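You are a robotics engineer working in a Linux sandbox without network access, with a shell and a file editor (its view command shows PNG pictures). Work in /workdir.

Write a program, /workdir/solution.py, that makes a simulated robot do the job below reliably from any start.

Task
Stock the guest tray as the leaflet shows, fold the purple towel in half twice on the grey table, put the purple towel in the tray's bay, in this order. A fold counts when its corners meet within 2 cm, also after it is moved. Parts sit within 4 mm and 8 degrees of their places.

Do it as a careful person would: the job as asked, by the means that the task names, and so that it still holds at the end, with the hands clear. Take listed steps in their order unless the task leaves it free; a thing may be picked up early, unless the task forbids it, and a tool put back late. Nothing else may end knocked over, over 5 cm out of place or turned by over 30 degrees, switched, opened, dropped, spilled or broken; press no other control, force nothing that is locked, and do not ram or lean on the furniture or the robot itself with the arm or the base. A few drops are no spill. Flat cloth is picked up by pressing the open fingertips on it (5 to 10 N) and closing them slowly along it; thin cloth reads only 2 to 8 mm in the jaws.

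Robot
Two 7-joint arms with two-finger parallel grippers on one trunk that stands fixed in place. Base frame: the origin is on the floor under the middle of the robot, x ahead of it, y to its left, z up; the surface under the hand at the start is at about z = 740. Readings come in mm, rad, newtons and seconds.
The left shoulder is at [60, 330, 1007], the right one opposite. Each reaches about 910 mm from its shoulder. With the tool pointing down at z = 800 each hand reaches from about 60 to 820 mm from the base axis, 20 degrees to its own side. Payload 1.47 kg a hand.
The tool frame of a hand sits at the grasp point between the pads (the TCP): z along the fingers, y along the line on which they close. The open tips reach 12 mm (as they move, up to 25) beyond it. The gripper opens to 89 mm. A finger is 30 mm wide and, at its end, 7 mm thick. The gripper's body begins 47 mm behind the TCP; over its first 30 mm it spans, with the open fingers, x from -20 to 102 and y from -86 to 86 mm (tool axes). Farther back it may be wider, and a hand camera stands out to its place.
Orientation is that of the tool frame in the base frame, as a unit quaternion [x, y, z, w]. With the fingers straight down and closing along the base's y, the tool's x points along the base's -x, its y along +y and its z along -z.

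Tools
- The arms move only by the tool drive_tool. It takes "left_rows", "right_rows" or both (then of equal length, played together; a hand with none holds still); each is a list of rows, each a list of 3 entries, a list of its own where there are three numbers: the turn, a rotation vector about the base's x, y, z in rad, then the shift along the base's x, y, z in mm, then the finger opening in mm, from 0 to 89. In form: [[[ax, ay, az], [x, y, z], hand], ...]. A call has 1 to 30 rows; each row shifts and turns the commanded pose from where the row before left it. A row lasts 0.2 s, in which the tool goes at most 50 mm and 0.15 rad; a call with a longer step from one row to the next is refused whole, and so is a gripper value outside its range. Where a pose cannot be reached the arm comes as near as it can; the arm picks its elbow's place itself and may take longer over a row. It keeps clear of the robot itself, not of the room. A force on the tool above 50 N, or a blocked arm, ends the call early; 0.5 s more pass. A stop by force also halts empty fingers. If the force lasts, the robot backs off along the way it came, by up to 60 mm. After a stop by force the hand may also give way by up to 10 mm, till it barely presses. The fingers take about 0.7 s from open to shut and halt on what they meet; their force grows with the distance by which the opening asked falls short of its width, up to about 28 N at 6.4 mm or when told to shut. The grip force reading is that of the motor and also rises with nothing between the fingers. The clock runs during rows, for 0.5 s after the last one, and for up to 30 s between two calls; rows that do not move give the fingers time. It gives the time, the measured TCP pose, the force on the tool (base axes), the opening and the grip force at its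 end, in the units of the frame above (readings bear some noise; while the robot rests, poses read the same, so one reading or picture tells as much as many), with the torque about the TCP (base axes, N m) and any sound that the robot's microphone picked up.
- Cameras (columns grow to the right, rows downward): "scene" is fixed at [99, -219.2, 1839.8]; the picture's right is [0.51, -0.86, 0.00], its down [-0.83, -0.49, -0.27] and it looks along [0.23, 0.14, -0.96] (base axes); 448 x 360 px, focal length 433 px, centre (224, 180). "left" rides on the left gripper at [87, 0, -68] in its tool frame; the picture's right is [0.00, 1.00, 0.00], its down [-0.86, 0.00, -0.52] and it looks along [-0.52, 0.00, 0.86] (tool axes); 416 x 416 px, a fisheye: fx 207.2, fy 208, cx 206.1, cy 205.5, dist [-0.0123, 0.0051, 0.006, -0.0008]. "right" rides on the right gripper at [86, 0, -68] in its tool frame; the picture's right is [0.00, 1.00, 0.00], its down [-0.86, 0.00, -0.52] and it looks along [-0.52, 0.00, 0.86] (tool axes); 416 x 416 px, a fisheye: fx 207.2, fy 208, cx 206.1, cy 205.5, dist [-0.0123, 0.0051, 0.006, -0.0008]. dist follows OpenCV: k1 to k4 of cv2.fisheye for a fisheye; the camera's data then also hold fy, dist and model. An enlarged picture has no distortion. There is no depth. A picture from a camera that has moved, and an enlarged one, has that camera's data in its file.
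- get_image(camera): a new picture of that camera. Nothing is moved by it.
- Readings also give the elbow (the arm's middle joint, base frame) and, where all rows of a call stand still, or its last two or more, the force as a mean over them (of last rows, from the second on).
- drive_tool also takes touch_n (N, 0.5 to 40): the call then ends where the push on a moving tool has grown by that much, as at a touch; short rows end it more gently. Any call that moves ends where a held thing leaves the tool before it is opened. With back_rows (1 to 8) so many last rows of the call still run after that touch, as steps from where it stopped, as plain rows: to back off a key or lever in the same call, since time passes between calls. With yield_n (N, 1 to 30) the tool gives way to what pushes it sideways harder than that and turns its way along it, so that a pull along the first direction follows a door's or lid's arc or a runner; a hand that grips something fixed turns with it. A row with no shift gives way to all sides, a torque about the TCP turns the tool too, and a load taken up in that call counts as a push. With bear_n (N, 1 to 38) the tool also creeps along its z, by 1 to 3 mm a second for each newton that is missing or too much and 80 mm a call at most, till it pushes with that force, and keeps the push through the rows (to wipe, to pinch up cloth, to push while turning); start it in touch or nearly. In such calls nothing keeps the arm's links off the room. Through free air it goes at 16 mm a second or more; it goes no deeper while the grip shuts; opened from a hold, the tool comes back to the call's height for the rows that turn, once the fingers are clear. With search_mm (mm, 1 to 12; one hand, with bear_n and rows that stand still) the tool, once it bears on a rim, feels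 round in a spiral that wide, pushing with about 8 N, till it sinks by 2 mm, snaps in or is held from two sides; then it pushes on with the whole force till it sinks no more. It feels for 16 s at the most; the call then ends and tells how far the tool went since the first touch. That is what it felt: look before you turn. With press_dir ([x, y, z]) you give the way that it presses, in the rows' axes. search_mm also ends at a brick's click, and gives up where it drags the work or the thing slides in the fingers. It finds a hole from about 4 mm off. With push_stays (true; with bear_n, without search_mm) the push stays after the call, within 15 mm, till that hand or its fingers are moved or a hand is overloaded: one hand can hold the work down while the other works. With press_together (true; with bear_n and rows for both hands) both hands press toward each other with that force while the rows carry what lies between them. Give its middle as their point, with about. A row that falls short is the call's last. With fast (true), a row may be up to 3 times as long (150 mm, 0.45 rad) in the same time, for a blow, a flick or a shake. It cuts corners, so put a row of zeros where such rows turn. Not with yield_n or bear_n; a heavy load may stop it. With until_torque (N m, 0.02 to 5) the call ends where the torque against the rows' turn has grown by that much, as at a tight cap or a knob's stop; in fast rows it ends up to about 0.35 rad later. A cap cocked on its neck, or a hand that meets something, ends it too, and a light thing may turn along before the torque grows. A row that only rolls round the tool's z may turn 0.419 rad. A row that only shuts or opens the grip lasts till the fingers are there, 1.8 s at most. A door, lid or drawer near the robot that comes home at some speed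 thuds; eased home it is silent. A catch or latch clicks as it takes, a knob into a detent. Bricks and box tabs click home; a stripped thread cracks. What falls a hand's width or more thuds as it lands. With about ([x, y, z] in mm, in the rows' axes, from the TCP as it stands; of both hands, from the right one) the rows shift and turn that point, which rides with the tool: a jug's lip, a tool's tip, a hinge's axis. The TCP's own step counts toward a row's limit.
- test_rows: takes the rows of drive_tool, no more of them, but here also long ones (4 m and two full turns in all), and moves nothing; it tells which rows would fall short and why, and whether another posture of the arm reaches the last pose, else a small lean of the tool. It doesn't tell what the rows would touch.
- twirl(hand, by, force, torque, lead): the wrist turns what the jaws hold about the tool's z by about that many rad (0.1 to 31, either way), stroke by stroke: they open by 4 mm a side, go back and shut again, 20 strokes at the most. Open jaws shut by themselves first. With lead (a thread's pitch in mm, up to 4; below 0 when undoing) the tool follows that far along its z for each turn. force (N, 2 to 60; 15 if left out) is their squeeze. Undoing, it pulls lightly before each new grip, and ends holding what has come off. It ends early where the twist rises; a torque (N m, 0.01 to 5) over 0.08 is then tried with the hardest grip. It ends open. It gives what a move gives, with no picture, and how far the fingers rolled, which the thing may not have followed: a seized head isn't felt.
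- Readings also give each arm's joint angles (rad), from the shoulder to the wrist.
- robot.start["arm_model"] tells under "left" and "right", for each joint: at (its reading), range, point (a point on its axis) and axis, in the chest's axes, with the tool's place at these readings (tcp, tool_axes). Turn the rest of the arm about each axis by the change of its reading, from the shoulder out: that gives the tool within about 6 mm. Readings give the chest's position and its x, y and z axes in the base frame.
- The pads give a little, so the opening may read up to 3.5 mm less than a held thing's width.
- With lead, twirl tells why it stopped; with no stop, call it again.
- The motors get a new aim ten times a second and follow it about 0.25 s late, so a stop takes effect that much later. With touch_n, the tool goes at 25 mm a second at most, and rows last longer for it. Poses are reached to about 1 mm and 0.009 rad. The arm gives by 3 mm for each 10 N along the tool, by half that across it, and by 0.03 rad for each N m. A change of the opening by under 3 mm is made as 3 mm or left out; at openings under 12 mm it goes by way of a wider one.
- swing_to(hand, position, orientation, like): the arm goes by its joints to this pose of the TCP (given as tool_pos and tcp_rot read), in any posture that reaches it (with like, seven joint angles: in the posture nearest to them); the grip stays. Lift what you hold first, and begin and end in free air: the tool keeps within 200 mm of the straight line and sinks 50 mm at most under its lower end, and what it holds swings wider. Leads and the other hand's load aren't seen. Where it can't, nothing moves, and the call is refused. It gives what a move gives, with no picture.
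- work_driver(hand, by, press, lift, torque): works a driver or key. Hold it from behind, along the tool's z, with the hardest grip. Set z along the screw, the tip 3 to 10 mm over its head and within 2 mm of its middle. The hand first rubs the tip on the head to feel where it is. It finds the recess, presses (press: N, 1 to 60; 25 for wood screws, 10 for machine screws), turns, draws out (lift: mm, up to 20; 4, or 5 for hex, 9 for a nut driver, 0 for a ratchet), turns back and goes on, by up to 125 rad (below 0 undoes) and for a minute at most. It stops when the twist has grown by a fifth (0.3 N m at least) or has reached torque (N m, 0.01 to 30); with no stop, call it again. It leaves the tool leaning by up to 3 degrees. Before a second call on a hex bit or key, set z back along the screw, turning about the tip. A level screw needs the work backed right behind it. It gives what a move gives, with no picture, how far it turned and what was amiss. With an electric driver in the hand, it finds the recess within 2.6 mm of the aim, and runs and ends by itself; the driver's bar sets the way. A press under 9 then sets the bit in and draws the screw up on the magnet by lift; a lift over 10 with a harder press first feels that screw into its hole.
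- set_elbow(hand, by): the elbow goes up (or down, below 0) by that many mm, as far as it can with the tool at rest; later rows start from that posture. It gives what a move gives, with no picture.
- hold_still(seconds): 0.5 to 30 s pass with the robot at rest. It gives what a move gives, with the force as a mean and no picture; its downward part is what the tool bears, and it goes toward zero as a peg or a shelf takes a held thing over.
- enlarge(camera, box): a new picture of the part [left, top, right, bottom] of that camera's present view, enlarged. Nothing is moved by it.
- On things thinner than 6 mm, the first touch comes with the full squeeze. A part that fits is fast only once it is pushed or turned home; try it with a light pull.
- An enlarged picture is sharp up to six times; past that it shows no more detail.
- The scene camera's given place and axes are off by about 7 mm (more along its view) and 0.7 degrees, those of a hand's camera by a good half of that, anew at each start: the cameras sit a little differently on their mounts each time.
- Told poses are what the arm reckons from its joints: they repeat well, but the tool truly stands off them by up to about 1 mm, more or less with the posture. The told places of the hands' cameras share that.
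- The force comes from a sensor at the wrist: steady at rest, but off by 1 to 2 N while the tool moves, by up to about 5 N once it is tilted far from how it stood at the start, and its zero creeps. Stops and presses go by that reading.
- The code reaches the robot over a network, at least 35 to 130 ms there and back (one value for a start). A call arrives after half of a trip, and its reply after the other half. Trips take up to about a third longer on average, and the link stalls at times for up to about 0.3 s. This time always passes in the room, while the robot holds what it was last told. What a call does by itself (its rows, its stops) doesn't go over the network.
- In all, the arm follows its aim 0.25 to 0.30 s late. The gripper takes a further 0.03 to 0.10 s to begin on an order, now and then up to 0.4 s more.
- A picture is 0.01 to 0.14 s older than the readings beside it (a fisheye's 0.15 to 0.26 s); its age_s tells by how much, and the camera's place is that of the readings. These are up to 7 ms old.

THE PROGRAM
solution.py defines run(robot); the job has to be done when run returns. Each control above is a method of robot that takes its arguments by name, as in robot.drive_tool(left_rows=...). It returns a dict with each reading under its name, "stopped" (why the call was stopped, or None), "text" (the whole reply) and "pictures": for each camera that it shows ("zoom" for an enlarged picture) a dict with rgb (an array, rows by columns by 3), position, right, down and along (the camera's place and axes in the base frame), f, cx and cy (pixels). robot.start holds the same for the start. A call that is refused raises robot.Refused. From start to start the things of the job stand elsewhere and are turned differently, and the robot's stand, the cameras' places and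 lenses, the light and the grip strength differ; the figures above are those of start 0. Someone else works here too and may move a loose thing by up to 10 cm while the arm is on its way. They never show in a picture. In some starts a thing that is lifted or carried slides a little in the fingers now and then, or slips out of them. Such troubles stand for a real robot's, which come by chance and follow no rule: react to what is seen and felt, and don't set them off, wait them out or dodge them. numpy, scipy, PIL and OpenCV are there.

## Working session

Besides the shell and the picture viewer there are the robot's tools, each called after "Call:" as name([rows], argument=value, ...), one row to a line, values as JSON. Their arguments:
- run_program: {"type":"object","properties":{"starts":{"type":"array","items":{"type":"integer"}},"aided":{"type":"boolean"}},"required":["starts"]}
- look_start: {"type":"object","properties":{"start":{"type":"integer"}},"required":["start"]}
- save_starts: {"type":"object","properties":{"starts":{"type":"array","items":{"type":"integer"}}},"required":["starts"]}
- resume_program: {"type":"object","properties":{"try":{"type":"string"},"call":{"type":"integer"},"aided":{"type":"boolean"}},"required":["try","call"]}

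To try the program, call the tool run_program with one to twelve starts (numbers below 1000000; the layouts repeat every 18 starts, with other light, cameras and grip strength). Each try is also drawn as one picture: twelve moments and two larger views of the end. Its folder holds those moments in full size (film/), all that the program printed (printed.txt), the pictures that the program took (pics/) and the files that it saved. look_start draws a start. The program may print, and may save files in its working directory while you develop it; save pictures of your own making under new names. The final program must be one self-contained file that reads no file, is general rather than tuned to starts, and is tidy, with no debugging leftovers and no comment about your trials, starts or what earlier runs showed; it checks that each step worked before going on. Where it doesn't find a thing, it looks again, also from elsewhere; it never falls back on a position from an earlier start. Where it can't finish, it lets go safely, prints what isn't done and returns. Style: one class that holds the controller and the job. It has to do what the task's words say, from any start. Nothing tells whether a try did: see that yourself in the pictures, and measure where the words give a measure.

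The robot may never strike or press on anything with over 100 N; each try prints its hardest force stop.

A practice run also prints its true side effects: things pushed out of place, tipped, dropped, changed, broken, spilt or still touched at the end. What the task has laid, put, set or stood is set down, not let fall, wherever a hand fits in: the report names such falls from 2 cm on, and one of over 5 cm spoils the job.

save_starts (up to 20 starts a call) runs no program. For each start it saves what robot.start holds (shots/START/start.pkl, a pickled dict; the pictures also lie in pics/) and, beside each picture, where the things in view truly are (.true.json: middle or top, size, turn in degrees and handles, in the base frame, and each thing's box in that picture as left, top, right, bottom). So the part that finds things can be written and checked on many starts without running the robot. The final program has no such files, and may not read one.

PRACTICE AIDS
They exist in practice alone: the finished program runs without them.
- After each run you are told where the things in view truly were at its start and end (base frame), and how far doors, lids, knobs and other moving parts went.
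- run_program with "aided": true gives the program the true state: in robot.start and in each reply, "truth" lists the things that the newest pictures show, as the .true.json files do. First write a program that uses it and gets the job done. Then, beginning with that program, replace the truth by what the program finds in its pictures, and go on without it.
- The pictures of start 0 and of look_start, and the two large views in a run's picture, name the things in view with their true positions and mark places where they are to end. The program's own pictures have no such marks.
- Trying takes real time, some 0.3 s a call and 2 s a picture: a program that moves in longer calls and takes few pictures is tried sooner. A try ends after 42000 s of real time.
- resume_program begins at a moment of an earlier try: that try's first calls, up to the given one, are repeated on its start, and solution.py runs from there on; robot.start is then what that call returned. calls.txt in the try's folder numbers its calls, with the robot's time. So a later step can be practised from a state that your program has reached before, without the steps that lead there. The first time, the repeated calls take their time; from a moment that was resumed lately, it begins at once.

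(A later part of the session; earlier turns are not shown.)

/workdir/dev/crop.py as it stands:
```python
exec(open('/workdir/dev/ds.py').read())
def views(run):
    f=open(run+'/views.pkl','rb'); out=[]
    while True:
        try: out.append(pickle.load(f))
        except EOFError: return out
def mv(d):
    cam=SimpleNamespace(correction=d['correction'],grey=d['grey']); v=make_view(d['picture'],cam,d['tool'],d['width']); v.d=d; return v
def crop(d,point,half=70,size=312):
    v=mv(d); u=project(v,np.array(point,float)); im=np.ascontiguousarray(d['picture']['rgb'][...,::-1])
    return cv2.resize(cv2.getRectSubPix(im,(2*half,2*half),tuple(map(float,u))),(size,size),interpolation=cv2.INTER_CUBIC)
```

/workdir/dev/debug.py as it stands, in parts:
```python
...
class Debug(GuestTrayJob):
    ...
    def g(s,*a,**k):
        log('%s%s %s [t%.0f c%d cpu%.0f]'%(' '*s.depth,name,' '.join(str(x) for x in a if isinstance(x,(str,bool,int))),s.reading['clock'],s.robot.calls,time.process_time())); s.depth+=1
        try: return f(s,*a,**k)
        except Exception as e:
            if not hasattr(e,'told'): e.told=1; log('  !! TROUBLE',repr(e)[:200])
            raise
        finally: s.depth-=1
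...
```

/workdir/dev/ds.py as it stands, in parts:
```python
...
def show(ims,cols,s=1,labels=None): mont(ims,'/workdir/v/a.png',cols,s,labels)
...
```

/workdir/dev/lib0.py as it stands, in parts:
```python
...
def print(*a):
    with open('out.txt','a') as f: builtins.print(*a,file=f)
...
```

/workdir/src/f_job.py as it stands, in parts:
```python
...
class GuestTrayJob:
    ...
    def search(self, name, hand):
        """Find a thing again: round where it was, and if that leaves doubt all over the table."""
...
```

Call:
run_program(starts=[0,3,8,10,11,1,2,12,13,14,17,35], aided=true)

```text
start 0: the program ran to its end; ended at 224 s after 106 calls; force stops 0; side effects: none; picture: runs/040_start0/film.png
truly, at the start (base frame, mm): bamboo guest tray middle [435.0, -358.0, 752.0], turned 82.0 degrees; white soap dish middle [317.0, 407.0, 758.0], turned -135.0 degrees; bamboo soap rack middle [438.0, 376.0, 753.0], turned -111.0 degrees; orange guest soap middle [297.0, 317.0, 762.0], turned -6.0 degrees; blue tooth mug middle [398.0, 227.0, 790.0], turned -92.0 degrees; green guest bottle middle [308.0, 241.0, 790.0], turned -2.0 degrees; pink guest bottle middle [328.0, 195.0, 790.0], turned 175.0 degrees; yellow guest bottle middle [390.0, 157.0, 790.0], turned -2.0 degrees; purple towel middle [426.0, 20.0, 743.0], its own corners [[256.0, 148.0, 754.0], [248.0, -98.0, 743.0], [592.0, -106.0, 743.0], [603.0, 136.0, 744.0]], 100% lying open; grey table top [645.0, -20.0, 740.0], turned -90.0 degrees; tray's bay top [428.0, -412.0, 747.0], turned 82.0 degrees; guest tray leaflet middle [712.0, -111.0, 873.0], turned -90.0 degrees; toiletries board middle [355.0, 289.0, 744.0], turned -92.0 degrees
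truly, at the end (base frame, mm): bamboo guest tray middle [435.0, -358.0, 752.0], turned 82.0 degrees; white soap dish middle [317.0, 407.0, 758.0], turned -135.0 degrees; bamboo soap rack middle [438.0, 376.0, 753.0], turned -111.0 degrees; orange guest soap middle [297.0, 317.0, 762.0], turned -6.0 degrees; blue tooth mug middle [398.0, 227.0, 790.0], turned -92.0 degrees; green guest bottle middle [308.0, 241.0, 790.0], turned -2.0 degrees; pink guest bottle middle [328.0, 199.0, 790.0], turned 174.0 degrees; yellow guest bottle middle [390.0, 157.0, 790.0], turned -2.0 degrees; purple towel middle [318.0, 78.0, 758.0], its own corners [[236.0, 83.0, 743.0], [245.0, 134.0, 758.0], [237.0, 132.0, 743.0], [249.0, 94.0, 742.0]], 23% lying open; grey table top [645.0, -20.0, 740.0], turned -90.0 degrees; tray's bay top [428.0, -412.0, 747.0], turned 82.0 degrees; toiletries board middle [355.0, 289.0, 744.0], turned -92.0 degrees

start 3: the program ran to its end; ended at 210 s after 108 calls; force stops 0; side effects: none; picture: runs/040_start3/film.png
truly, at the start (base frame, mm): bamboo guest tray middle [410.0, -400.0, 752.0], turned 61.0 degrees; white soap dish middle [412.0, 488.0, 758.0], turned 86.0 degrees; bamboo soap rack middle [403.0, 376.0, 753.0], turned -84.0 degrees; orange guest soap middle [320.0, 336.0, 762.0], turned 154.0 degrees; blue tooth mug middle [410.0, 281.0, 790.0], turned -84.0 degrees; green guest bottle middle [295.0, 434.0, 790.0], turned 158.0 degrees; pink guest bottle middle [343.0, 239.0, 790.0], turned 56.0 degrees; yellow guest bottle middle [440.0, 211.0, 790.0], turned -11.0 degrees; purple towel middle [443.0, 58.0, 744.0], its own corners [[267.0, 177.0, 751.0], [273.0, -70.0, 743.0], [614.0, -57.0, 752.0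], [612.0, 184.0, 750.0]], 100% lying open; grey table top [645.0, 30.0, 740.0], turned -90.0 degrees; tray's bay top [383.0, -447.0, 747.0], turned 61.0 degrees; toiletries board middle [359.0, 336.0, 744.0], turned -84.0 degrees; guest tray leaflet middle [710.0, -20.0, 873.0], turned -90.0 degrees
truly, at the end (base frame, mm): bamboo guest tray middle [410.0, -400.0, 752.0], turned 61.0 degrees; white soap dish middle [412.0, 488.0, 758.0], turned 86.0 degrees; bamboo soap rack middle [403.0, 376.0, 753.0], turned -84.0 degrees; orange guest soap middle [320.0, 336.0, 762.0], turned 154.0 degrees; blue tooth mug middle [410.0, 281.0, 790.0], turned -84.0 degrees; green guest bottle middle [295.0, 434.0, 790.0], turned 158.0 degrees; pink guest bottle middle [343.0, 239.0, 790.0], turned 56.0 degrees; yellow guest bottle middle [440.0, 211.0, 790.0], turned -11.0 degrees; purple towel middle [300.0, 125.0, 763.0], its own corners [[229.0, 111.0, 745.0], [217.0, 158.0, 753.0], [236.0, 148.0, 743.0], [246.0, 110.0, 742.0]], 22% lying open; grey table top [645.0, 30.0, 740.0], turned -90.0 degrees; tray's bay top [383.0, -447.0, 747.0], turned 61.0 degrees; toiletries board middle [359.0, 336.0, 744.0], turned -84.0 degrees

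start 8: the program ran to its end; ended at 207 s after 106 calls; force stops 0; side effects: none; picture: runs/040_start8/film.png
truly, at the start (base frame, mm): bamboo guest tray middle [472.0, -346.0, 752.0], turned 112.0 degrees; white soap dish middle [387.0, 452.0, 758.0], turned -107.0 degrees; bamboo soap rack middle [448.0, 345.0, 753.0], turned -90.0 degrees; orange guest soap middle [307.0, 332.0, 760.0], turned -1.0 degrees; blue tooth mug middle [445.0, 250.0, 790.0], turned -90.0 degrees; green guest bottle middle [531.0, 173.0, 754.0], turned 92.0 degrees; pink guest bottle middle [362.0, 268.0, 790.0], turned -133.0 degrees; yellow guest bottle middle [440.0, 180.0, 790.0], turned 0.0 degrees; purple towel middle [499.0, -6.0, 744.0], its own corners [[326.0, 119.0, 743.0], [325.0, -129.0, 743.0], [665.0, -127.0, 754.0], [668.0, 114.0, 760.0]], 100% lying open; grey table top [695.0, -20.0, 740.0], turned -90.0 degrees; tray's bay top [492.0, -397.0, 747.0], turned 112.0 degrees; toiletries board middle [400.0, 310.0, 744.0], turned -90.0 degrees; guest tray leaflet middle [760.0, -70.0, 873.0], turned -90.0 degrees
truly, at the end (base frame, mm): bamboo guest tray middle [472.0, -346.0, 752.0], turned 112.0 degrees; white soap dish middle [387.0, 452.0, 758.0], turned -107.0 degrees; bamboo soap rack middle [448.0, 345.0, 753.0], turned -90.0 degrees; orange guest soap middle [307.0, 332.0, 760.0], turned -1.0 degrees; blue tooth mug middle [445.0, 250.0, 790.0], turned -90.0 degrees; green guest bottle middle [531.0, 173.0, 754.0], turned 92.0 degrees; pink guest bottle middle [362.0, 268.0, 790.0], turned -133.0 degrees; yellow guest bottle middle [440.0, 180.0, 790.0], turned 0.0 degrees; purple towel middle [374.0, 49.0, 762.0], its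 own corners [[301.0, 87.0, 743.0], [315.0, 131.0, 761.0], [306.0, 105.0, 743.0], [303.0, 85.0, 748.0]], 23% lying open; grey table top [695.0, -20.0, 740.0], turned -90.0 degrees; tray's bay top [492.0, -397.0, 747.0], turned 112.0 degrees; toiletries board middle [400.0, 310.0, 744.0], turned -90.0 degrees; guest tray leaflet middle [760.0, -70.0, 873.0], turned -90.0 degrees

start 10: the program ran to its end; ended at 217 s after 106 calls; force stops 0; side effects: none; picture: runs/040_start10/film.png
truly, at the start (base frame, mm): bamboo guest tray middle [416.0, -436.0, 752.0], turned 75.0 degrees; white soap dish middle [344.0, 412.0, 758.0], turned -80.0 degrees; bamboo soap rack middle [437.0, 260.0, 750.0], turned -82.0 degrees; orange guest soap middle [324.0, 309.0, 762.0], turned -34.0 degrees; blue tooth mug middle [384.0, 145.0, 790.0], turned -79.0 degrees; green guest bottle middle [327.0, 207.0, 790.0], turned 3.0 degrees; pink guest bottle middle [409.0, 363.0, 790.0], turned -84.0 degrees; yellow guest bottle middle [288.0, 143.0, 790.0], turned 59.0 degrees; purple towel middle [436.0, -33.0, 744.0], its own corners [[269.0, 100.0, 743.0], [257.0, -147.0, 743.0], [598.0, -162.0, 749.0], [613.0, 79.0, 756.0]], 100% lying open; grey table top [645.0, -70.0, 740.0], turned -90.0 degrees; tray's bay top [402.0, -489.0, 747.0], turned 75.0 degrees; guest tray leaflet middle [695.0, -173.0, 873.0], turned -90.0 degrees; toiletries board middle [350.0, 260.0, 744.0], turned -90.0 degrees
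truly, at the end (base frame, mm): bamboo guest tray middle [416.0, -436.0, 752.0], turned 75.0 degrees; white soap dish middle [344.0, 412.0, 758.0], turned -80.0 degrees; bamboo soap rack middle [437.0, 260.0, 750.0], turned -82.0 degrees; orange guest soap middle [324.0, 309.0, 762.0], turned -34.0 degrees; blue tooth mug middle [384.0, 145.0, 790.0], turned -79.0 degrees; green guest bottle middle [327.0, 207.0, 790.0], turned 3.0 degrees; pink guest bottle middle [409.0, 363.0, 790.0], turned -84.0 degrees; yellow guest bottle middle [289.0, 143.0, 790.0], turned 63.0 degrees; purple towel middle [351.0, 5.0, 766.0], its own corners [[335.0, 61.0, 746.0], [317.0, 77.0, 765.0], [328.0, 83.0, 748.0], [329.0, 72.0, 743.0]], 20% lying open; grey table top [645.0, -70.0, 740.0], turned -90.0 degrees; tray's bay top [402.0, -489.0, 747.0], turned 75.0 degrees; toiletries board middle [350.0, 260.0, 744.0], turned -90.0 degrees; guest tray leaflet middle [700.0, -173.0, 873.0], turned -91.0 degrees

start 11: the program ran to its end; ended at 218 s after 106 calls; force stops 0; side effects: none; picture: runs/040_start11/film.png
truly, at the start (base frame, mm): bamboo guest tray middle [435.0, -423.0, 752.0], turned 92.0 degrees; white soap dish middle [287.0, 382.0, 758.0], turned -88.0 degrees; bamboo soap rack middle [407.0, 295.0, 753.0], turned -86.0 degrees; orange guest soap middle [314.0, 279.0, 762.0], turned 4.0 degrees; blue tooth mug middle [409.0, 200.0, 790.0], turned -86.0 degrees; green guest bottle middle [235.0, 162.0, 754.0], turned -81.0 degrees; pink guest bottle middle [345.0, 157.0, 790.0], turned 177.0 degrees; yellow guest bottle middle [435.0, 383.0, 790.0], turned -37.0 degrees; purple towel middle [452.0, -45.0, 744.0], its own corners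 [[276.0, 76.0, 743.0], [282.0, -172.0, 743.0], [618.0, -161.0, 760.0], [618.0, 80.0, 760.0]], 100% lying open; grey table top [645.0, -70.0, 740.0], turned -90.0 degrees; tray's bay top [437.0, -478.0, 747.0], turned 92.0 degrees; toiletries board middle [361.0, 257.0, 744.0], turned -86.0 degrees; guest tray leaflet middle [710.0, -120.0, 873.0], turned -90.0 degrees
truly, at the end (base frame, mm): bamboo guest tray middle [435.0, -423.0, 752.0], turned 92.0 degrees; white soap dish middle [287.0, 382.0, 758.0], turned -88.0 degrees; bamboo soap rack middle [407.0, 295.0, 753.0], turned -86.0 degrees; orange guest soap middle [314.0, 279.0, 762.0], turned 4.0 degrees; blue tooth mug middle [409.0, 200.0, 790.0], turned -86.0 degrees; green guest bottle middle [235.0, 162.0, 754.0], turned -81.0 degrees; pink guest bottle middle [345.0, 157.0, 790.0], turned 177.0 degrees; yellow guest bottle middle [435.0, 383.0, 790.0], turned -37.0 degrees; purple towel middle [389.0, -26.0, 754.0], its own corners [[312.0, 21.0, 743.0], [315.0, 28.0, 766.0], [307.0, 39.0, 752.0], [310.0, 32.0, 748.0]], 26% lying open; grey table top [645.0, -70.0, 740.0], turned -90.0 degrees; tray's bay top [437.0, -478.0, 747.0], turned 92.0 degrees; toiletries board middle [361.0, 257.0, 744.0], turned -86.0 degrees; guest tray leaflet middle [710.0, -120.0, 873.0], turned -90.0 degrees

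start 1: the program ran to its end; ended at 230 s after 106 calls; force stops 0; side effects: none; picture: runs/040_start1/film.png
truly, at the start (base frame, mm): bamboo guest tray middle [473.0, -526.0, 752.0], turned 17.0 degrees; white soap dish middle [354.0, 349.0, 758.0], turned 50.0 degrees; bamboo soap rack middle [444.0, 246.0, 753.0], turned -93.0 degrees; orange guest soap middle [375.0, 219.0, 762.0], turned -3.0 degrees; blue tooth mug middle [401.0, 135.0, 790.0], turned -139.0 degrees; green guest bottle middle [319.0, 114.0, 790.0], turned 174.0 degrees; pink guest bottle middle [359.0, 66.0, 790.0], turned 172.0 degrees; yellow guest bottle middle [480.0, 401.0, 754.0], turned -3.0 degrees; purple towel middle [492.0, -101.0, 743.0], its own corners [[322.0, 28.0, 743.0], [315.0, -220.0, 743.0], [658.0, -226.0, 743.0], [666.0, 15.0, 756.0]], 100% lying open; grey table top [695.0, -120.0, 740.0], turned -90.0 degrees; tray's bay top [421.0, -542.0, 747.0], turned 17.0 degrees; toiletries board middle [395.0, 214.0, 744.0], turned -93.0 degrees; guest tray leaflet middle [760.0, -170.0, 873.0], turned -90.0 degrees
truly, at the end (base frame, mm): bamboo guest tray middle [473.0, -526.0, 752.0], turned 17.0 degrees; white soap dish middle [354.0, 349.0, 758.0], turned 50.0 degrees; bamboo soap rack middle [444.0, 246.0, 753.0], turned -93.0 degrees; orange guest soap middle [375.0, 219.0, 762.0], turned -3.0 degrees; blue tooth mug middle [401.0, 135.0, 790.0], turned -139.0 degrees; green guest bottle middle [319.0, 114.0, 790.0], turned 174.0 degrees; pink guest bottle middle [349.0, 94.0, 790.0], turned -174.0 degrees; yellow guest bottle middle [480.0, 401.0, 754.0], turned -3.0 degrees; purple towel middle [435.0, -76.0, 766.0], its own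 corners [[398.0, -39.0, 753.0], [383.0, -26.0, 774.0], [387.0, -11.0, 757.0], [390.0, -25.0, 752.0]], 20% lying open; grey table top [695.0, -120.0, 740.0], turned -90.0 degrees; tray's bay top [421.0, -542.0, 747.0], turned 17.0 degrees; guest tray leaflet middle [760.0, -170.0, 873.0], turned -90.0 degrees; toiletries board middle [395.0, 214.0, 744.0], turned -93.0 degrees

start 2: the program ran to its end; ended at 195 s after 99 calls; force stops 0; side effects: none; picture: runs/040_start2/film.png
truly, at the start (base frame, mm): bamboo guest tray middle [414.0, -373.0, 752.0], turned 180.0 degrees; white soap dish middle [302.0, 369.0, 758.0], turned 134.0 degrees; bamboo soap rack middle [401.0, 270.0, 753.0], turned -91.0 degrees; orange guest soap middle [308.0, 262.0, 762.0], turned -1.0 degrees; blue tooth mug middle [412.0, 176.0, 790.0], turned -144.0 degrees; green guest bottle middle [282.0, 205.0, 790.0], turned -107.0 degrees; pink guest bottle middle [285.0, 107.0, 790.0], turned 176.0 degrees; yellow guest bottle middle [333.0, 108.0, 790.0], turned 13.0 degrees; purple towel middle [410.0, -89.0, 743.0], its own corners [[235.0, 36.0, 743.0], [236.0, -212.0, 743.0], [579.0, -209.0, 743.0], [584.0, 32.0, 744.0]], 100% lying open; grey table top [645.0, -70.0, 740.0], turned -90.0 degrees; tray's bay top [468.0, -374.0, 747.0], turned 180.0 degrees; toiletries board middle [353.0, 236.0, 744.0], turned -91.0 degrees; guest tray leaflet middle [712.0, -99.0, 873.0], turned -90.0 degrees
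truly, at the end (base frame, mm): bamboo guest tray middle [414.0, -373.0, 752.0], turned 180.0 degrees; white soap dish middle [302.0, 369.0, 758.0], turned 134.0 degrees; bamboo soap rack middle [401.0, 270.0, 753.0], turned -91.0 degrees; orange guest soap middle [308.0, 262.0, 762.0], turned -1.0 degrees; blue tooth mug middle [412.0, 176.0, 790.0], turned -144.0 degrees; green guest bottle middle [282.0, 205.0, 790.0], turned -107.0 degrees; pink guest bottle middle [285.0, 107.0, 790.0], turned 176.0 degrees; yellow guest bottle middle [333.0, 108.0, 790.0], turned 13.0 degrees; purple towel middle [281.0, -84.0, 765.0], its own corners [[272.0, -43.0, 765.0], [283.0, -1.0, 786.0], [280.0, 1.0, 764.0], [284.0, -17.0, 769.0]], 20% lying open; grey table top [645.0, -70.0, 740.0], turned -90.0 degrees; tray's bay top [468.0, -374.0, 747.0], turned 180.0 degrees; toiletries board middle [353.0, 236.0, 744.0], turned -91.0 degrees; guest tray leaflet middle [712.0, -99.0, 873.0], turned -90.0 degrees

start 12: the program ran to its end; ended at 219 s after 110 calls; force stops 0; side effects: none; picture: runs/040_start12/film.png
truly, at the start (base frame, mm): bamboo guest tray middle [409.0, -391.0, 752.0], turned -85.0 degrees; white soap dish middle [305.0, 396.0, 758.0], turned 70.0 degrees; bamboo soap rack middle [406.0, 278.0, 753.0], turned -92.0 degrees; orange guest soap middle [279.0, 142.0, 762.0], turned -169.0 degrees; blue tooth mug middle [399.0, 184.0, 790.0], turned -92.0 degrees; green guest bottle middle [279.0, 231.0, 790.0], turned -77.0 degrees; pink guest bottle middle [361.0, 118.0, 790.0], turned 56.0 degrees; yellow guest bottle middle [410.0, 435.0, 754.0], turned -5.0 degrees; purple towel middle [439.0, -49.0, 743.0], its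 own corners [[266.0, 75.0, 743.0], [266.0, -173.0, 743.0], [608.0, -169.0, 743.0], [612.0, 72.0, 749.0]], 100% lying open; grey table top [645.0, -70.0, 740.0], turned -90.0 degrees; tray's bay top [404.0, -337.0, 747.0], turned -85.0 degrees; toiletries board middle [357.0, 245.0, 744.0], turned -92.0 degrees; guest tray leaflet middle [710.0, -120.0, 873.0], turned -90.0 degrees
truly, at the end (base frame, mm): bamboo guest tray middle [409.0, -391.0, 752.0], turned -85.0 degrees; white soap dish middle [305.0, 396.0, 758.0], turned 70.0 degrees; bamboo soap rack middle [406.0, 278.0, 753.0], turned -92.0 degrees; orange guest soap middle [279.0, 142.0, 762.0], turned -169.0 degrees; blue tooth mug middle [399.0, 184.0, 790.0], turned -92.0 degrees; green guest bottle middle [279.0, 231.0, 790.0], turned -77.0 degrees; pink guest bottle middle [361.0, 118.0, 790.0], turned 56.0 degrees; yellow guest bottle middle [410.0, 435.0, 754.0], turned -5.0 degrees; purple towel middle [261.0, 22.0, 757.0], its own corners [[208.0, 66.0, 733.0], [197.0, 59.0, 750.0], [207.0, 62.0, 739.0], [221.0, 39.0, 749.0]], 24% lying open; grey table top [645.0, -70.0, 740.0], turned -90.0 degrees; tray's bay top [404.0, -337.0, 747.0], turned -85.0 degrees; toiletries board middle [357.0, 245.0, 744.0], turned -92.0 degrees

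start 13: the program ran to its end; ended at 286 s after 136 calls; force stops 0; side effects: none; picture: runs/040_start13/film.png
truly, at the start (base frame, mm): bamboo guest tray middle [399.0, -321.0, 752.0], turned 96.0 degrees; white soap dish middle [332.0, 475.0, 758.0], turned 3.0 degrees; bamboo soap rack middle [429.0, 415.0, 753.0], turned -178.0 degrees; orange guest soap middle [266.0, 397.0, 761.0], turned 0.0 degrees; blue tooth mug middle [406.0, 307.0, 790.0], turned -87.0 degrees; green guest bottle middle [488.0, 526.0, 754.0], turned 99.0 degrees; pink guest bottle middle [326.0, 275.0, 790.0], turned 137.0 degrees; yellow guest bottle middle [289.0, 220.0, 790.0], turned 34.0 degrees; purple towel middle [451.0, 50.0, 744.0], its own corners [[276.0, 173.0, 743.0], [279.0, -75.0, 743.0], [617.0, -68.0, 757.0], [618.0, 173.0, 760.0]], 100% lying open; grey table top [645.0, 30.0, 740.0], turned -90.0 degrees; tray's bay top [405.0, -375.0, 747.0], turned 96.0 degrees; toiletries board middle [358.0, 364.0, 744.0], turned -87.0 degrees; guest tray leaflet middle [710.0, -20.0, 873.0], turned -90.0 degrees
truly, at the end (base frame, mm): bamboo guest tray middle [399.0, -321.0, 752.0], turned 96.0 degrees; white soap dish middle [332.0, 475.0, 758.0], turned 3.0 degrees; bamboo soap rack middle [429.0, 415.0, 753.0], turned -178.0 degrees; orange guest soap middle [266.0, 397.0, 761.0], turned 0.0 degrees; blue tooth mug middle [406.0, 307.0, 790.0], turned -87.0 degrees; green guest bottle middle [488.0, 526.0, 754.0], turned 99.0 degrees; pink guest bottle middle [326.0, 275.0, 790.0], turned 137.0 degrees; yellow guest bottle middle [289.0, 220.0, 790.0], turned 34.0 degrees; purple towel middle [349.0, 88.0, 752.0], its own corners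 [[285.0, 133.0, 743.0], [269.0, 137.0, 765.0], [254.0, 148.0, 743.0], [274.0, 149.0, 744.0]], 29% lying open; grey table top [645.0, 30.0, 740.0], turned -90.0 degrees; tray's bay top [405.0, -375.0, 747.0], turned 96.0 degrees; toiletries board middle [358.0, 364.0, 744.0], turned -87.0 degrees; guest tray leaflet middle [710.0, -20.0, 873.0], turned -90.0 degrees

start 14: the program ran to its end; ended at 211 s after 99 calls; force stops 1, the hardest at 60 N; side effects: gt towel is still touched; picture: runs/040_start14/film.png
truly, at the start (base frame, mm): bamboo guest tray middle [429.0, -344.0, 752.0], turned -104.0 degrees; white soap dish middle [301.0, 403.0, 758.0], turned -65.0 degrees; bamboo soap rack middle [439.0, 322.0, 750.0], turned -93.0 degrees; orange guest soap middle [351.0, 281.0, 762.0], turned 32.0 degrees; blue tooth mug middle [395.0, 200.0, 790.0], turned -90.0 degrees; green guest bottle middle [335.0, 204.0, 790.0], turned -14.0 degrees; pink guest bottle middle [381.0, 125.0, 790.0], turned -70.0 degrees; yellow guest bottle middle [482.0, 122.0, 754.0], turned 90.0 degrees; purple towel middle [438.0, -35.0, 743.0], its own corners [[271.0, 98.0, 743.0], [259.0, -150.0, 743.0], [602.0, -163.0, 743.0], [616.0, 77.0, 753.0]], 100% lying open; grey table top [645.0, -70.0, 740.0], turned -90.0 degrees; tray's bay top [442.0, -291.0, 747.0], turned -104.0 degrees; toiletries board middle [350.0, 260.0, 744.0], turned -90.0 degrees; guest tray leaflet middle [711.0, -104.0, 873.0], turned -90.0 degrees
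truly, at the end (base frame, mm): bamboo guest tray middle [429.0, -344.0, 752.0], turned -104.0 degrees; white soap dish middle [301.0, 403.0, 758.0], turned -65.0 degrees; bamboo soap rack middle [439.0, 322.0, 750.0], turned -93.0 degrees; orange guest soap middle [351.0, 281.0, 762.0], turned 32.0 degrees; blue tooth mug middle [395.0, 200.0, 790.0], turned -90.0 degrees; green guest bottle middle [335.0, 204.0, 790.0], turned -14.0 degrees; pink guest bottle middle [381.0, 125.0, 790.0], turned -70.0 degrees; yellow guest bottle middle [482.0, 122.0, 754.0], turned 90.0 degrees; purple towel middle [299.0, -5.0, 754.0], its own corners [[232.0, 41.0, 756.0], [233.0, 41.0, 787.0], [227.0, 53.0, 777.0], [227.0, 50.0, 769.0]], 25% lying open; grey table top [645.0, -70.0, 740.0], turned -90.0 degrees; tray's bay top [442.0, -291.0, 747.0], turned -104.0 degrees; toiletries board middle [350.0, 260.0, 744.0], turned -90.0 degrees
CRASH

start 17: the program ran to its end; ended at 212 s after 106 calls; force stops 0; side effects: none; picture: runs/040_start17/film.png
truly, at the start (base frame, mm): bamboo guest tray middle [460.0, -461.0, 752.0], turned 6.0 degrees; white soap dish middle [328.0, 403.0, 758.0], turned 161.0 degrees; bamboo soap rack middle [476.0, 386.0, 753.0], turned 23.0 degrees; orange guest soap middle [392.0, 319.0, 762.0], turned 168.0 degrees; blue tooth mug middle [471.0, 238.0, 790.0], turned -79.0 degrees; green guest bottle middle [473.0, 168.0, 790.0], turned -174.0 degrees; pink guest bottle middle [319.0, 116.0, 754.0], turned 102.0 degrees; yellow guest bottle middle [413.0, 167.0, 790.0], turned 47.0 degrees; purple towel middle [490.0, -85.0, 743.0], its own corners [[314.0, 37.0, 743.0], [318.0, -211.0, 743.0], [660.0,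 -202.0, 744.0], [661.0, 38.0, 748.0]], 100% lying open; grey table top [695.0, -70.0, 740.0], turned -90.0 degrees; tray's bay top [406.0, -466.0, 747.0], turned 6.0 degrees; toiletries board middle [416.0, 288.0, 744.0], turned -79.0 degrees; guest tray leaflet middle [760.0, -120.0, 873.0], turned -90.0 degrees
truly, at the end (base frame, mm): bamboo guest tray middle [460.0, -461.0, 752.0], turned 6.0 degrees; white soap dish middle [328.0, 403.0, 758.0], turned 161.0 degrees; bamboo soap rack middle [476.0, 386.0, 753.0], turned 23.0 degrees; orange guest soap middle [392.0, 319.0, 762.0], turned 168.0 degrees; blue tooth mug middle [471.0, 238.0, 790.0], turned -79.0 degrees; green guest bottle middle [473.0, 168.0, 790.0], turned -174.0 degrees; pink guest bottle middle [319.0, 116.0, 754.0], turned 102.0 degrees; yellow guest bottle middle [413.0, 167.0, 790.0], turned 47.0 degrees; purple towel middle [339.0, -73.0, 759.0], its own corners [[294.0, -5.0, 743.0], [317.0, 14.0, 766.0], [310.0, 14.0, 749.0], [309.0, 13.0, 743.0]], 23% lying open; grey table top [695.0, -70.0, 740.0], turned -90.0 degrees; tray's bay top [406.0, -466.0, 747.0], turned 6.0 degrees; toiletries board middle [416.0, 288.0, 744.0], turned -79.0 degrees

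start 35: the program ran to its end; ended at 215 s after 106 calls; force stops 0; side effects: none; picture: runs/040_start35/film.png
truly, at the start (base frame, mm): bamboo guest tray middle [460.0, -461.0, 752.0], turned 6.0 degrees; white soap dish middle [328.0, 403.0, 758.0], turned 161.0 degrees; bamboo soap rack middle [476.0, 386.0, 753.0], turned 23.0 degrees; orange guest soap middle [392.0, 319.0, 762.0], turned 168.0 degrees; blue tooth mug middle [471.0, 238.0, 790.0], turned -79.0 degrees; green guest bottle middle [473.0, 168.0, 790.0], turned -174.0 degrees; pink guest bottle middle [319.0, 116.0, 754.0], turned 102.0 degrees; yellow guest bottle middle [413.0, 167.0, 790.0], turned 47.0 degrees; purple towel middle [490.0, -85.0, 743.0], its own corners [[314.0, 37.0, 743.0], [318.0, -211.0, 743.0], [660.0, -202.0, 744.0], [661.0, 38.0, 748.0]], 100% lying open; grey table top [695.0, -70.0, 740.0], turned -90.0 degrees; tray's bay top [406.0, -466.0, 747.0], turned 6.0 degrees; toiletries board middle [416.0, 288.0, 744.0], turned -79.0 degrees; guest tray leaflet middle [760.0, -120.0, 873.0], turned -90.0 degrees
truly, at the end (base frame, mm): bamboo guest tray middle [460.0, -461.0, 752.0], turned 6.0 degrees; white soap dish middle [328.0, 403.0, 758.0], turned 161.0 degrees; bamboo soap rack middle [476.0, 386.0, 753.0], turned 23.0 degrees; orange guest soap middle [392.0, 319.0, 762.0], turned 168.0 degrees; blue tooth mug middle [471.0, 238.0, 790.0], turned -79.0 degrees; green guest bottle middle [473.0, 168.0, 790.0], turned -174.0 degrees; pink guest bottle middle [319.0, 116.0, 754.0], turned 102.0 degrees; yellow guest bottle middle [413.0, 167.0, 790.0], turned 47.0 degrees; purple towel middle [346.0, -55.0, 760.0], its own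 corners [[261.0, -40.0, 743.0], [270.0, -44.0, 765.0], [260.0, -34.0, 753.0], [262.0, -36.0, 748.0]], 22% lying open; grey table top [695.0, -70.0, 740.0], turned -90.0 degrees; tray's bay top [406.0, -466.0, 747.0], turned 6.0 degrees; toiletries board middle [416.0, 288.0, 744.0], turned -79.0 degrees; guest tray leaflet middle [760.0, -120.0, 873.0], turned -90.0 degrees
```

```bash
cd /workdir; cat > dev/t24.py <<'EOF'
import sys,re,glob,numpy as np
def nums(l): return np.array(re.findall(r'-?\d+',l.split('tips')[1].split('mid')[0]),float).reshape(5,3)
def wd(l): return re.search(r' w *([\d.]+) tips',l).group(1)
st=lambda l:re.sub(r' +',' ',re.sub(r', *',',',re.search(r'(  0,  0,.*) top (\d+) SPREAD (\d+)',l).expand(r'\1 t\2 S\3')))[5:]
R=[]
for d in glob.glob('/workdir/runs/%s_start*'%sys.argv[1]):
    L=open(d+'/out.txt').read().split('\n'); c=eval(L[0][4:]); P=[l for l in L if 'PEEK' in l]; g=[l.split()[1] for l in L if l.strip().startswith('grip')]
    b,p,t,tu,f=[nums(l) for l in P[:5]]; e=[l for l in L if ' END' in l][0].split()
    f2=[l for l in L if 'SPREAD' in l and ' pic' in l]
    R.append('%s %3s w%s %sN trueReach c1 %2.0f c2 %2.0f held %s end %s slide %2.0f/%2.0f | %s'%(list(c['fold'].values()),d.split('start')[1],wd(P[1]),g[0],p[0,1]+4-b[4,1],p[0,1]+4-b[3,1],e[3],e[1],t[1,1]-b[1,1],f[1,1]-t[1,1],st(f2[0]) if f2 else '-'))
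print('\n'.join(sorted(R)))
for d in glob.glob('/workdir/runs/%s_start*'%sys.argv[1]):
    L=open(d+'/out.txt').read().split('\n'); c=eval(L[0][4:])
    if 'hop' not in c: continue
    print(d.split('start')[1],c['hop']); last=None
    for l in L:
        if 'SPREAD' in l and ' pic' in l: last=l
        if 'PEEK hang' in l: n=nums(l); hang='w%s hang %s'%(wd(l),np.linalg.norm(n[1:]-n[0],axis=1).round().astype(int))
        if l.startswith('HOPPED'): print('    ',st(last) if last else '','|',hang,'|',st(l) if 'SPREAD' in l else l)
EOF
python3 dev/t24.py 040
```

```text
[36, 0]   0 w7.6 15.4N trueReach c1 43 c2 33 held 35 end 62 slide -26/-2 | 3 6,7,6 9,17,11 11,9,27 t34 S20
[36, 0]   2 w8.0 26.9N trueReach c1 45 c2 39 held 41 end 53 slide -28/-2 | 3 0,7,9 -7,12,15 0,0,28 t36 S14
[36, 14]   3 w13.1 1.4N trueReach c1 38 c2 31 held 29 end 77 slide -26/-2 | 3 7,8,5 0,24,7 0,20,23 t32 S24
[36, 14]  12 w14.0 3.4N trueReach c1 45 c2 37 held 33 end 68 slide -21/ 0 | 3 3,8,7 3,14,12 7,6,27 t34 S15
[43, 0]   8 w7.6 21.0N trueReach c1 46 c2 37 held 35 end 70 slide -24/-2 | 3 0,6,8 -3,20,15 1,10,26 t35 S20
[43, 0]  13 w8.2 16N trueReach c1 54 c2 46 held 42 end 56 slide -23/ 0 | 3 4,7,7 -1,13,11 7,6,27 t39 S14
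[43, 14]  10 w15.2 5.4N trueReach c1 45 c2 39 held 33 end 73 slide -19/ 0 | 3 -1,4,8 -3,21,11 -5,11,26 t36 S22
[43, 14]  14 w14.8 4.3N trueReach c1 53 c2 40 held 40 end 62 slide -21/ 0 | 3 3,9,7 9,13,12 11,3,27 t35 S16
[50, 0]  11 w12.4 23.9N trueReach c1 64 c2 54 held 48 end 52 slide -19/-3 | 3 2,8,8 7,17,12 12,10,26 t37 S19
[50, 0]  17 w12.3 19.3N trueReach c1 59 c2 46 held 49 end 48 slide -26/-3 | 3 2,11,8 11,16,16 15,7,27 t34 S20
[50, 14]   1 w16.1 5.5N trueReach c1 53 c2 43 held 40 end 66 slide -19/-1 | 3 1,7,8 2,13,13 5,2,27 t35 S13
[50, 14]  35 w12.8 1.6N trueReach c1 56 c2 47 held 47 end 53 slide -24/-4 | 3 3,7,7 6,22,9 6,11,26 t34 S24
35 {'at': (-55, 5), 'd': (0, 1), 'o': 83, 'lean': 0.25, 'last': 24}
     3 3,6,7 3,12,12 2,0,26 t34 S13 | w24.8 hang [77 75 71 59] | 3 -1,2,9 -3,3,14 3,-9,26 t44 S15
     3 -1,2,9 -3,3,14 3,-9,26 t44 S15 | w22.3 hang [71 67 64 53] | 3 2,3,8 1,5,13 6,-7,25 t53 S14
8 {'at': (0, 0), 'd': (0, 1), 'o': 64, 'bear': 10}
     3 -1,5,9 -7,7,16 -1,-9,27 t34 S18 | w13.2 hang [157  92  97  84] | 3 0,-42,8 0,5,6 -2,2,32 t53 S48
     3 0,-42,8 0,5,6 -2,2,32 t53 S48 | w18.4 hang [140  74  90  86] | 3 2,-1,8 4,18,3 11,44,21 t54 S48
12 {'at': (-25, 15), 'd': (-1, 1), 'o': 88}
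     3 3,8,7 3,15,12 7,5,27 t35 S16 | w14.3 hang [59 37 38 32] | 3 -19,-11,15 -26,-2,20 -29,0,27 t45 S29
     3 -19,-11,15 -26,-2,20 -29,0,27 t45 S29 | w17.1 hang [30  8 12 12] | -7 11,-27,9 -1,-3,-1 -11,-6,10 t51 S31
10 {'at': (-35, 20), 'd': (1, 0), 'o': 88}
     3 0,4,9 -7,8,14 -9,-4,28 t32 S13 | w21.8 hang [37 42 48 37] | 7 -11,2,3 -38,-4,3 -45,-18,14 t59 S49
     7 -11,2,3 -38,-4,3 -45,-18,14 t59 S49 | w23.8 hang [26 32 37 29] | 6 -11,5,3 -18,13,8 -23,2,25 t69 S24
17 {'at': (-60, 15), 'd': (0, -1), 'o': 68, 'lean': 0.3}
     3 2,11,8 11,16,16 14,5,27 t34 S20 | w12.9 hang [27 29 28 41] | 3 0,10,3 5,14,8 7,15,32 t53 S17
     3 0,10,3 5,14,8 7,15,32 t53 S17 | w12.3 hang [27 27 22 39] | 3 2,23,3 2,24,9 8,28,26 t55 S30
11 {'at': (0, 0), 'd': (1, 0), 'o': 88, 'last': 24}
     3 2,7,8 6,15,12 11,7,26 t38 S17 | w25.6 hang [77 80 82 69] | 3 -5,10,8 -7,17,12 0,5,26 t34 S19
     3 -5,10,8 -7,17,12 0,5,26 t34 S19 | w25.2 hang [73 79 82 68] | 3 -2,10,8 -5,17,12 2,7,26 t33 S19
14 {'at': (-31, 35), 'd': (1, 0), 'o': 72, 'lean': 0.3}
     3 4,9,7 10,13,12 11,2,27 t34 S17 | w13.2 hang [12 27 50 48] | 3 5,11,5 5,14,13 6,2,25 t32 S16
2 {'at': (-45, 45), 'd': (1, 0), 'o': 70}
     3 0,6,9 -8,11,16 0,0,28 t35 S15 | w14.4 hang [ 9 13 19 24] | 18 -11,10,22 -24,13,14 -25,5,34 t55 S28
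     18 -11,10,22 -24,13,14 -25,5,34 t55 S28 | w10.0 hang [18 18 34 17] | 25 -13,24,29 -30,33,24 -26,34,46 t59 S45
3 {'at': (-40, 0), 'd': (0, 1), 'o': 88, 'last': 24}
     3 8,8,7 -4,15,12 -3,7,26 t32 S16 | w25.9 hang [48 44 56 53] | 6 9,3,2 15,58,3 13,57,14 t46 S60
     6 9,3,2 15,58,3 13,57,14 t46 S60 | w26.4 hang [24 12 44 45] | 5 13,-10,2 23,27,3 12,45,13 t52 S56
1 {'at': (-30, -40), 'd': (1, 0), 'o': 88}
     3 1,8,8 2,11,14 6,-3,27 t35 S15 | w21.3 hang [ 92  98 101  89] | 13 -8,10,10 -6,35,8 -10,25,29 t64 S36
     13 -8,10,10 -6,35,8 -10,25,29 t64 S36 | w20.8 hang [83 91 99 89] | 13 -10,11,12 -16,24,17 -17,9,34 t68 S30
0 {'at': (-40, 0), 'd': (0, 1), 'o': 88}
     3 5,8,7 7,18,12 9,8,27 t34 S20 | w21.2 hang [53 52 56 48] | 3 6,6,3 8,37,10 17,38,30 t47 S42
     3 6,6,3 8,37,10 17,38,30 t47 S42 | w25.2 hang [45 31 54 48] | 3 15,8,2 11,47,3 19,47,18 t45 S52
13 {'at': (26, 0), 'd': (-1, 0), 'o': 76, 'lean': 0.25}
     3 4,8,7 -2,9,12 7,-2,28 t41 S16 | w16.8 hang [134 129 133 114] | 3 -15,14,4 -47,9,3 -34,-2,22 t38 S48
     3 -15,14,4 -47,9,3 -34,-2,22 t38 S48 | w14.9 hang [130 133 136 112] | 3 -10,16,4 -30,15,3 -15,4,25 t34 S34
```

```bash
cd /workdir; grep -E "PEEK|grip|stop|HOPPED" runs/040_start11/out.txt | tail -16 | cut -c1-140 | sed -e 's/^ *//'; echo; grep -E "PEEK|grip|stop|HOPPED" runs/040_start35/out.txt | tail -16 | head -8| cut -c1-140 | sed -e 's/^ *//'
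cat > dev/t25.py <<'EOF'
exec(open('/workdir/dev/crop.py').read())
ims=[]
for a in sys.argv[1:]:
    r,ks=a.split(':'); D=views('runs/'+r)
    for k in ks.split(','):
        d=D[int(k)]; ims.append(np.clip(crop(d,d['truth']['purple towel']['centre'],125,300)*1.4,0,255).astype('u1'))
show(ims,4,1)
EOF
python3 dev/t25.py 040_start11:-14,-13,-12,-11,-10,-9,-8,-7
```

```text
PEEK before  w88.4 tips   16-106 170 |  -87  46   3 | -85  54   8 | -81  62  12 | -76  54  26 | mid [-2. -3. 13.] top 38
PEEK pinched w25.6 tips   33   0  14 |  -22  46   3 | -21  54   8 | -18  62  13 | -15  51  26 | mid [33. -2. 18.] top 57
grip 9.3
PEEK hang    w25.6 tips   32  -1 141 |   17  46  82 |   8  56  91 |   5  66 103 | -11  49 122 | mid [ 33.  -3. 131.] top 184
PEEK down    w25.6 tips   33   1  22 |   -1  53   3 |  -5  63   6 |  -4  72  10 |  -7  58  23 | mid [33.  0. 22.] top 66
PEEK opened  w86.7 tips   34   1   5 |  -41  50   3 | -46  59   8 | -48  67  12 | -40  55  27 | mid [33.  0. 13.] top 35
PEEK free    w86.7 tips   33   0  95 |  -41  49   3 | -47  59   8 | -49  66  12 | -41  55  26 | mid [33.  0. 14.] top 34
HOPPED   0,  0, 3  -5, 10, 8  -7, 17,12   0,  5,26 top 34 SPREAD 19 at [281.  19.] 0deg
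PEEK before  w86.7 tips  -17-106 171 |  -76  46   3 | -82  56   8 | -83  63  12 | -76  52  26 | mid [-1. -2. 14.] top 34
PEEK pinched w25.6 tips   32   1  15 |  -16  47   3 | -22  56   8 | -23  63  13 | -16  51  24 | mid [31. -2. 18.] top 56
grip 7.8
PEEK hang    w25.2 tips   32   0 141 |   13  47  88 |   7  59  95 |  -1  67 106 | -12  50 126 | mid [ 33.  -3. 134.] top 183
PEEK down    w25.2 tips   33   2  24 |   -4  52   3 |  -4  64   7 |  -7  73  12 |  -7  57  23 | mid [33.  0. 24.] top 65
PEEK opened  w86.3 tips   33   1   6 |  -44  48   3 | -46  60   8 | -48  67  12 | -41  54  27 | mid [32.  0. 13.] top 34
PEEK free    w86.3 tips   33   1  95 |  -45  48   3 | -46  59   8 | -49  66  12 | -42  55  26 | mid [32. -1. 14.] top 33
HOPPED   0,  0, 3  -2, 10, 8  -5, 17,12   2,  7,26 top 33 SPREAD 19 at [312.  21.] -0deg

PEEK before  w88.7 tips   -5-111 170 |  -84  53   3 | -81  60   7 | -80  66  12 | -81  53  26 | mid [-2. -1. 12.] top 34
PEEK pinched w26.8 tips  -54   0   7 |  -84  58   3 | -79  66   8 | -80  70  14 | -80  52  31 | mid [-3. 10. 15.] top 46
grip 6.2
PEEK hang    w24.8 tips  -55  44 154 |  -93  52  88 | -88  64  90 | -90  70  98 | -82  87 124 | mid [-26.  39. 123.] top 195
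PEEK down    w24.5 tips  -54 -15  18 |  -89  45   3 | -91  48   9 | -93  48  14 | -83  37  27 | mid [-13.   9.  21.] top 58
PEEK turned  w24.5 tips  -54 -15  18 |  -89  45   3 | -91  48   9 | -93  48  14 | -83  37  27 | mid [-13.   9.  21.] top 58
PEEK free    w60.5 tips  -55 -32 102 |  -94  49   3 | -96  52   9 | -98  53  14 | -90  40  26 | mid [-15.   7.  18.] top 44
HOPPED   0,  0, 3  -1,  2, 9  -3,  3,14   3, -9,26 top 44 SPREAD 15 at [274. -23.] 11deg
```

View /workdir/v/a.png

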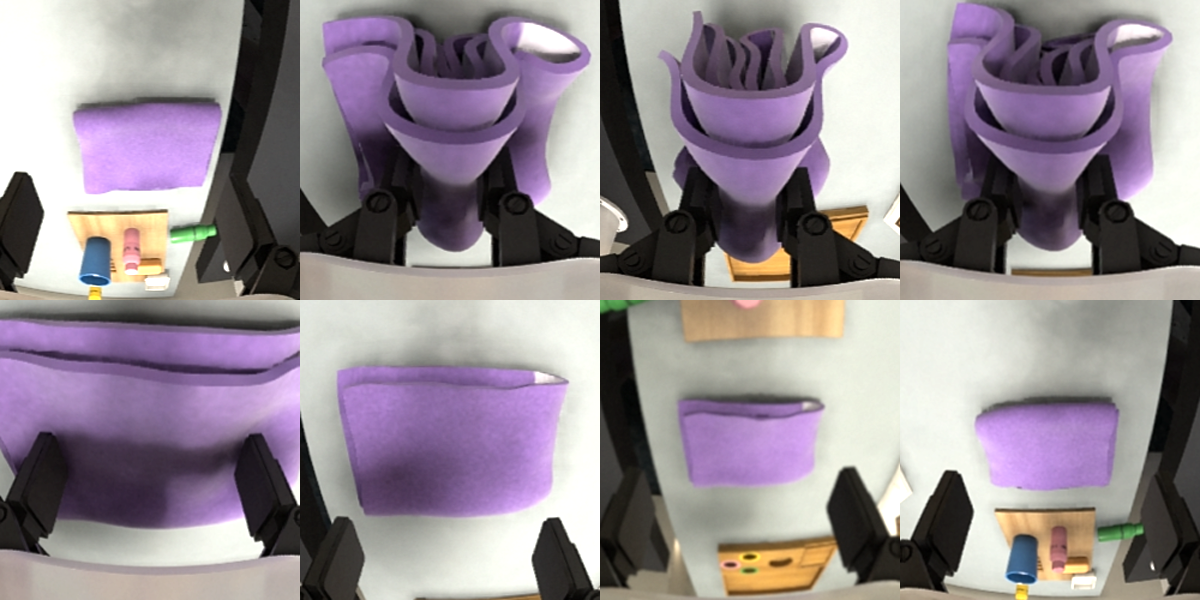

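```bash
cd /workdir; grep -n "^def " src/c_vision.py src/d_find.py | cut -c1-140; awk '/^def towel_outline|^def find_towel|^def towel_/{p=1} p' src/d_find.py; cat dev/ds.py | head -30
```

```text
src/c_vision.py:10:def eye_pose(view):
src/c_vision.py:14:def project(view, points):
src/c_vision.py:27:def sample(image, pixels):
src/c_vision.py:32:def make_view(picture, camera, tool, opening):
src/c_vision.py:59:def table_grey(view, rgb):
src/c_vision.py:69:def ground_grid(middle, reach, cell, z):
src/c_vision.py:75:def outline(shape, eye):
src/c_vision.py:88:def in_sight(view, points, thing, others):
src/c_vision.py:102:def match_edges(view, thing, others, reach):
src/c_vision.py:133:def fit(things, views, others=(), reaches=(5, 3, 2, 1.2, 1), doubt=FREE_DOUBT, axes=np.eye(3), camera=None):
src/c_vision.py:185:def calibrate_on_fingers(views):
src/d_find.py:3:def colour_map(view, name):
src/d_find.py:15:def mosaic(views, name, ground):
src/d_find.py:25:def peaks(scores, count, apart):
src/d_find.py:35:def spectra(stencils, shape):
src/d_find.py:43:def slide(transforms, field):
src/d_find.py:48:def outline_scores(points, directions, views, ground, yaws):
src/d_find.py:71:def beside(thing, points, margin):
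src/d_find.py:76:def outline_guesses(name, views, zone, others):
src/d_find.py:100:def colour_guesses(name, views, zone):
src/d_find.py:120:def colour_share(thing, colour, views, others):
src/d_find.py:134:def rating(thing, views, others):
src/d_find.py:142:def refit(name, pose, views, others, reaches=(7, 5, 3, 2, 1.2), **options):
src/d_find.py:151:def refit_expected(name, pose, views, others, departures, **options):
src/d_find.py:158:def ground_height(points, things):
src/d_find.py:168:def levelled(name, pose, others):
src/d_find.py:177:def refit_resting(name, pose, views, others):
src/d_find.py:194:def best_of(things):
src/d_find.py:198:def find(name, views, zone, others, hints=()):
src/d_find.py:209:def find_seats(tray, views):
src/d_find.py:219:def find_leaflet(views, tray):
src/d_find.py:229:def find_walls(views):
src/d_find.py:238:def find_brink(views):
src/d_find.py:251:def find_towel(views, height, yaw=None):
src/d_find.py:280:def towel_misfit(towel, views, height):
def find_towel(views, height, yaw=None):
    """The towel with its size and corners (near left, near right, far right, far left), or None."""
    ground = ground_grid((450, -100), (300, 600), 2, TABLE + height)
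    purple = cv2.morphologyEx((mosaic(views, "towel", ground) > 0.5).astype(np.uint8), cv2.MORPH_OPEN, np.ones((3, 3)))
    joined = cv2.morphologyEx(purple, cv2.MORPH_CLOSE, np.ones((23, 23)))
    borders, _ = cv2.findContours(joined, cv2.RETR_EXTERNAL, cv2.CHAIN_APPROX_NONE)
    border = max(borders, key=cv2.contourArea, default=None)
    if border is None or cv2.contourArea(border) < 800:
        return None
    points = ground[border[:, 0, 1], border[:, 0, 0]]
    yaw = wrap(4 * np.radians(cv2.minAreaRect(border)[2])) / 4 if yaw is None else yaw
    axes = frame(rotation=turn(UP * yaw))
    local, corners = inward(axes, points), []
    for diagonal in np.array([[-1, 1, 0], [-1, -1, 0], [1, -1, 0], [1, 1, 0]]):
        corner = local[(local @ diagonal).argmax()].copy()
        inside = (corner - local) * diagonal
        for axis in (0, 1):
            edge = (inside[:, axis] < 12) & (np.abs(inside[:, 1 - axis] - 32) < 20)
            corner[axis] = local[edge, axis].mean() if edge.any() else corner[axis]
        corners.append(corner - 1.5 * diagonal)
    corners = outward(axes, corners)
    ahead = corners[2] + corners[3] - corners[0] - corners[1]
    towel = make_thing("towel", frame([*corners.mean(0)[:2], TABLE], turn(UP * heading(ahead))))
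    towel.corners, towel.border = corners, points
    towel.size = np.ptp(inward(towel.pose, points), axis=0)[:2] - 4
    towel.rating = 4 * cv2.contourArea(border) / np.prod(towel.size + 4)
    return towel


def towel_misfit(towel, views, height):
    """How long a stretch shows ground just inside the towel's known border, or purple just outside it."""
    diagonals = np.sign(inward(towel.pose, towel.corners))[:, :2] @ towel.pose[:3, :2].T
    inner, outer = (along(towel.corners * [1, 1, 0] + margin * diagonals, 4)[0] + UP * TABLE for margin in (-12, 12))
    stretch = 0
    for view in views:
        bare, purple = view.room * (colour_map(view, "towel") < 0.3), view.room * (colour_map(view, "towel") > 0.7)
        stretch += 4 * sample(bare, project(view, inner + UP * height / 3)[None]).sum()
        stretch += 4 * sample(purple, project(view, outer + [[UP * 0], [UP * height]])).min(0).sum()
    return stretch
import pickle,glob,sys,os,time
sys.path.insert(0,'/workdir')
from mont import mont
for f in sorted(glob.glob('/workdir/src/[a-d]_*.py')): exec(compile(open(f).read(),f,'exec'))
np.set_printoptions(precision=2,suppress=True,linewidth=170)
def load(path):
    if isinstance(path,int): path=glob.glob('/workdir/runs/01[89]_start%d'%(path+18))[0]
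    L=pickle.load(open(path+'/log.pkl','rb')); C={h:SimpleNamespace(correction=np.eye(4),grey=None) for h in HANDS}; V=[]; T={}
    for p in L:
        h=p['cam']; q,R,o=p[h+'_T']; v=make_view(p,C[h],frame(q,R),o); v.tag=p['tag']; v.hand=h; V.append(v)
        for t in p['truth'] or []: T.setdefault(t['name'],t)
    return V,C,T
def draw(v,things=(),s=1,others=(),col=(255,0,0)):
    im=np.clip(v.rgb*255,0,255).astype('u1'); im[v.room<0.5]//=2; im=cv2.resize(im,None,fx=s,fy=s,interpolation=cv2.INTER_CUBIC)
    for t in things:
        P,_=outline(t.shape,inward(t.pose,eye_pose(v)[:3,3])); P=outward(t.pose,P); P=P[in_sight(v,P,t,others)]
        for u in project(v,P)*s:
            if 0<=u[0]<im.shape[1]-1 and 0<=u[1]<im.shape[0]-1: im[int(u[1]),int(u[0])]=col
    return im[...,::-1].copy()
def show(ims,cols,s=1,labels=None): mont(ims,'/workdir/v/a.png',cols,s,labels)
def measure(lines,S,reach=1.2,tags=None,names=None):
    """per loop: shift x,y,z and growth in x,y"""
    for k,line in enumerate(lines):
        A=[];B=[];Wt=[]; c=(line.max(0)+line.min(0))/2; h=np.ptp(line,axis=0)/2+1e-6
        for th,W in S:
            t=SimpleNamespace(shape=SimpleNamespace(**{**vars(th.shape),'lines':[line],'hulls':[]}),pose=th.pose)
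            for v in W:
                if tags and v.tag not in tags: continue
                m=match_edges(v,t,(),reach)
                if m is None: continue
```

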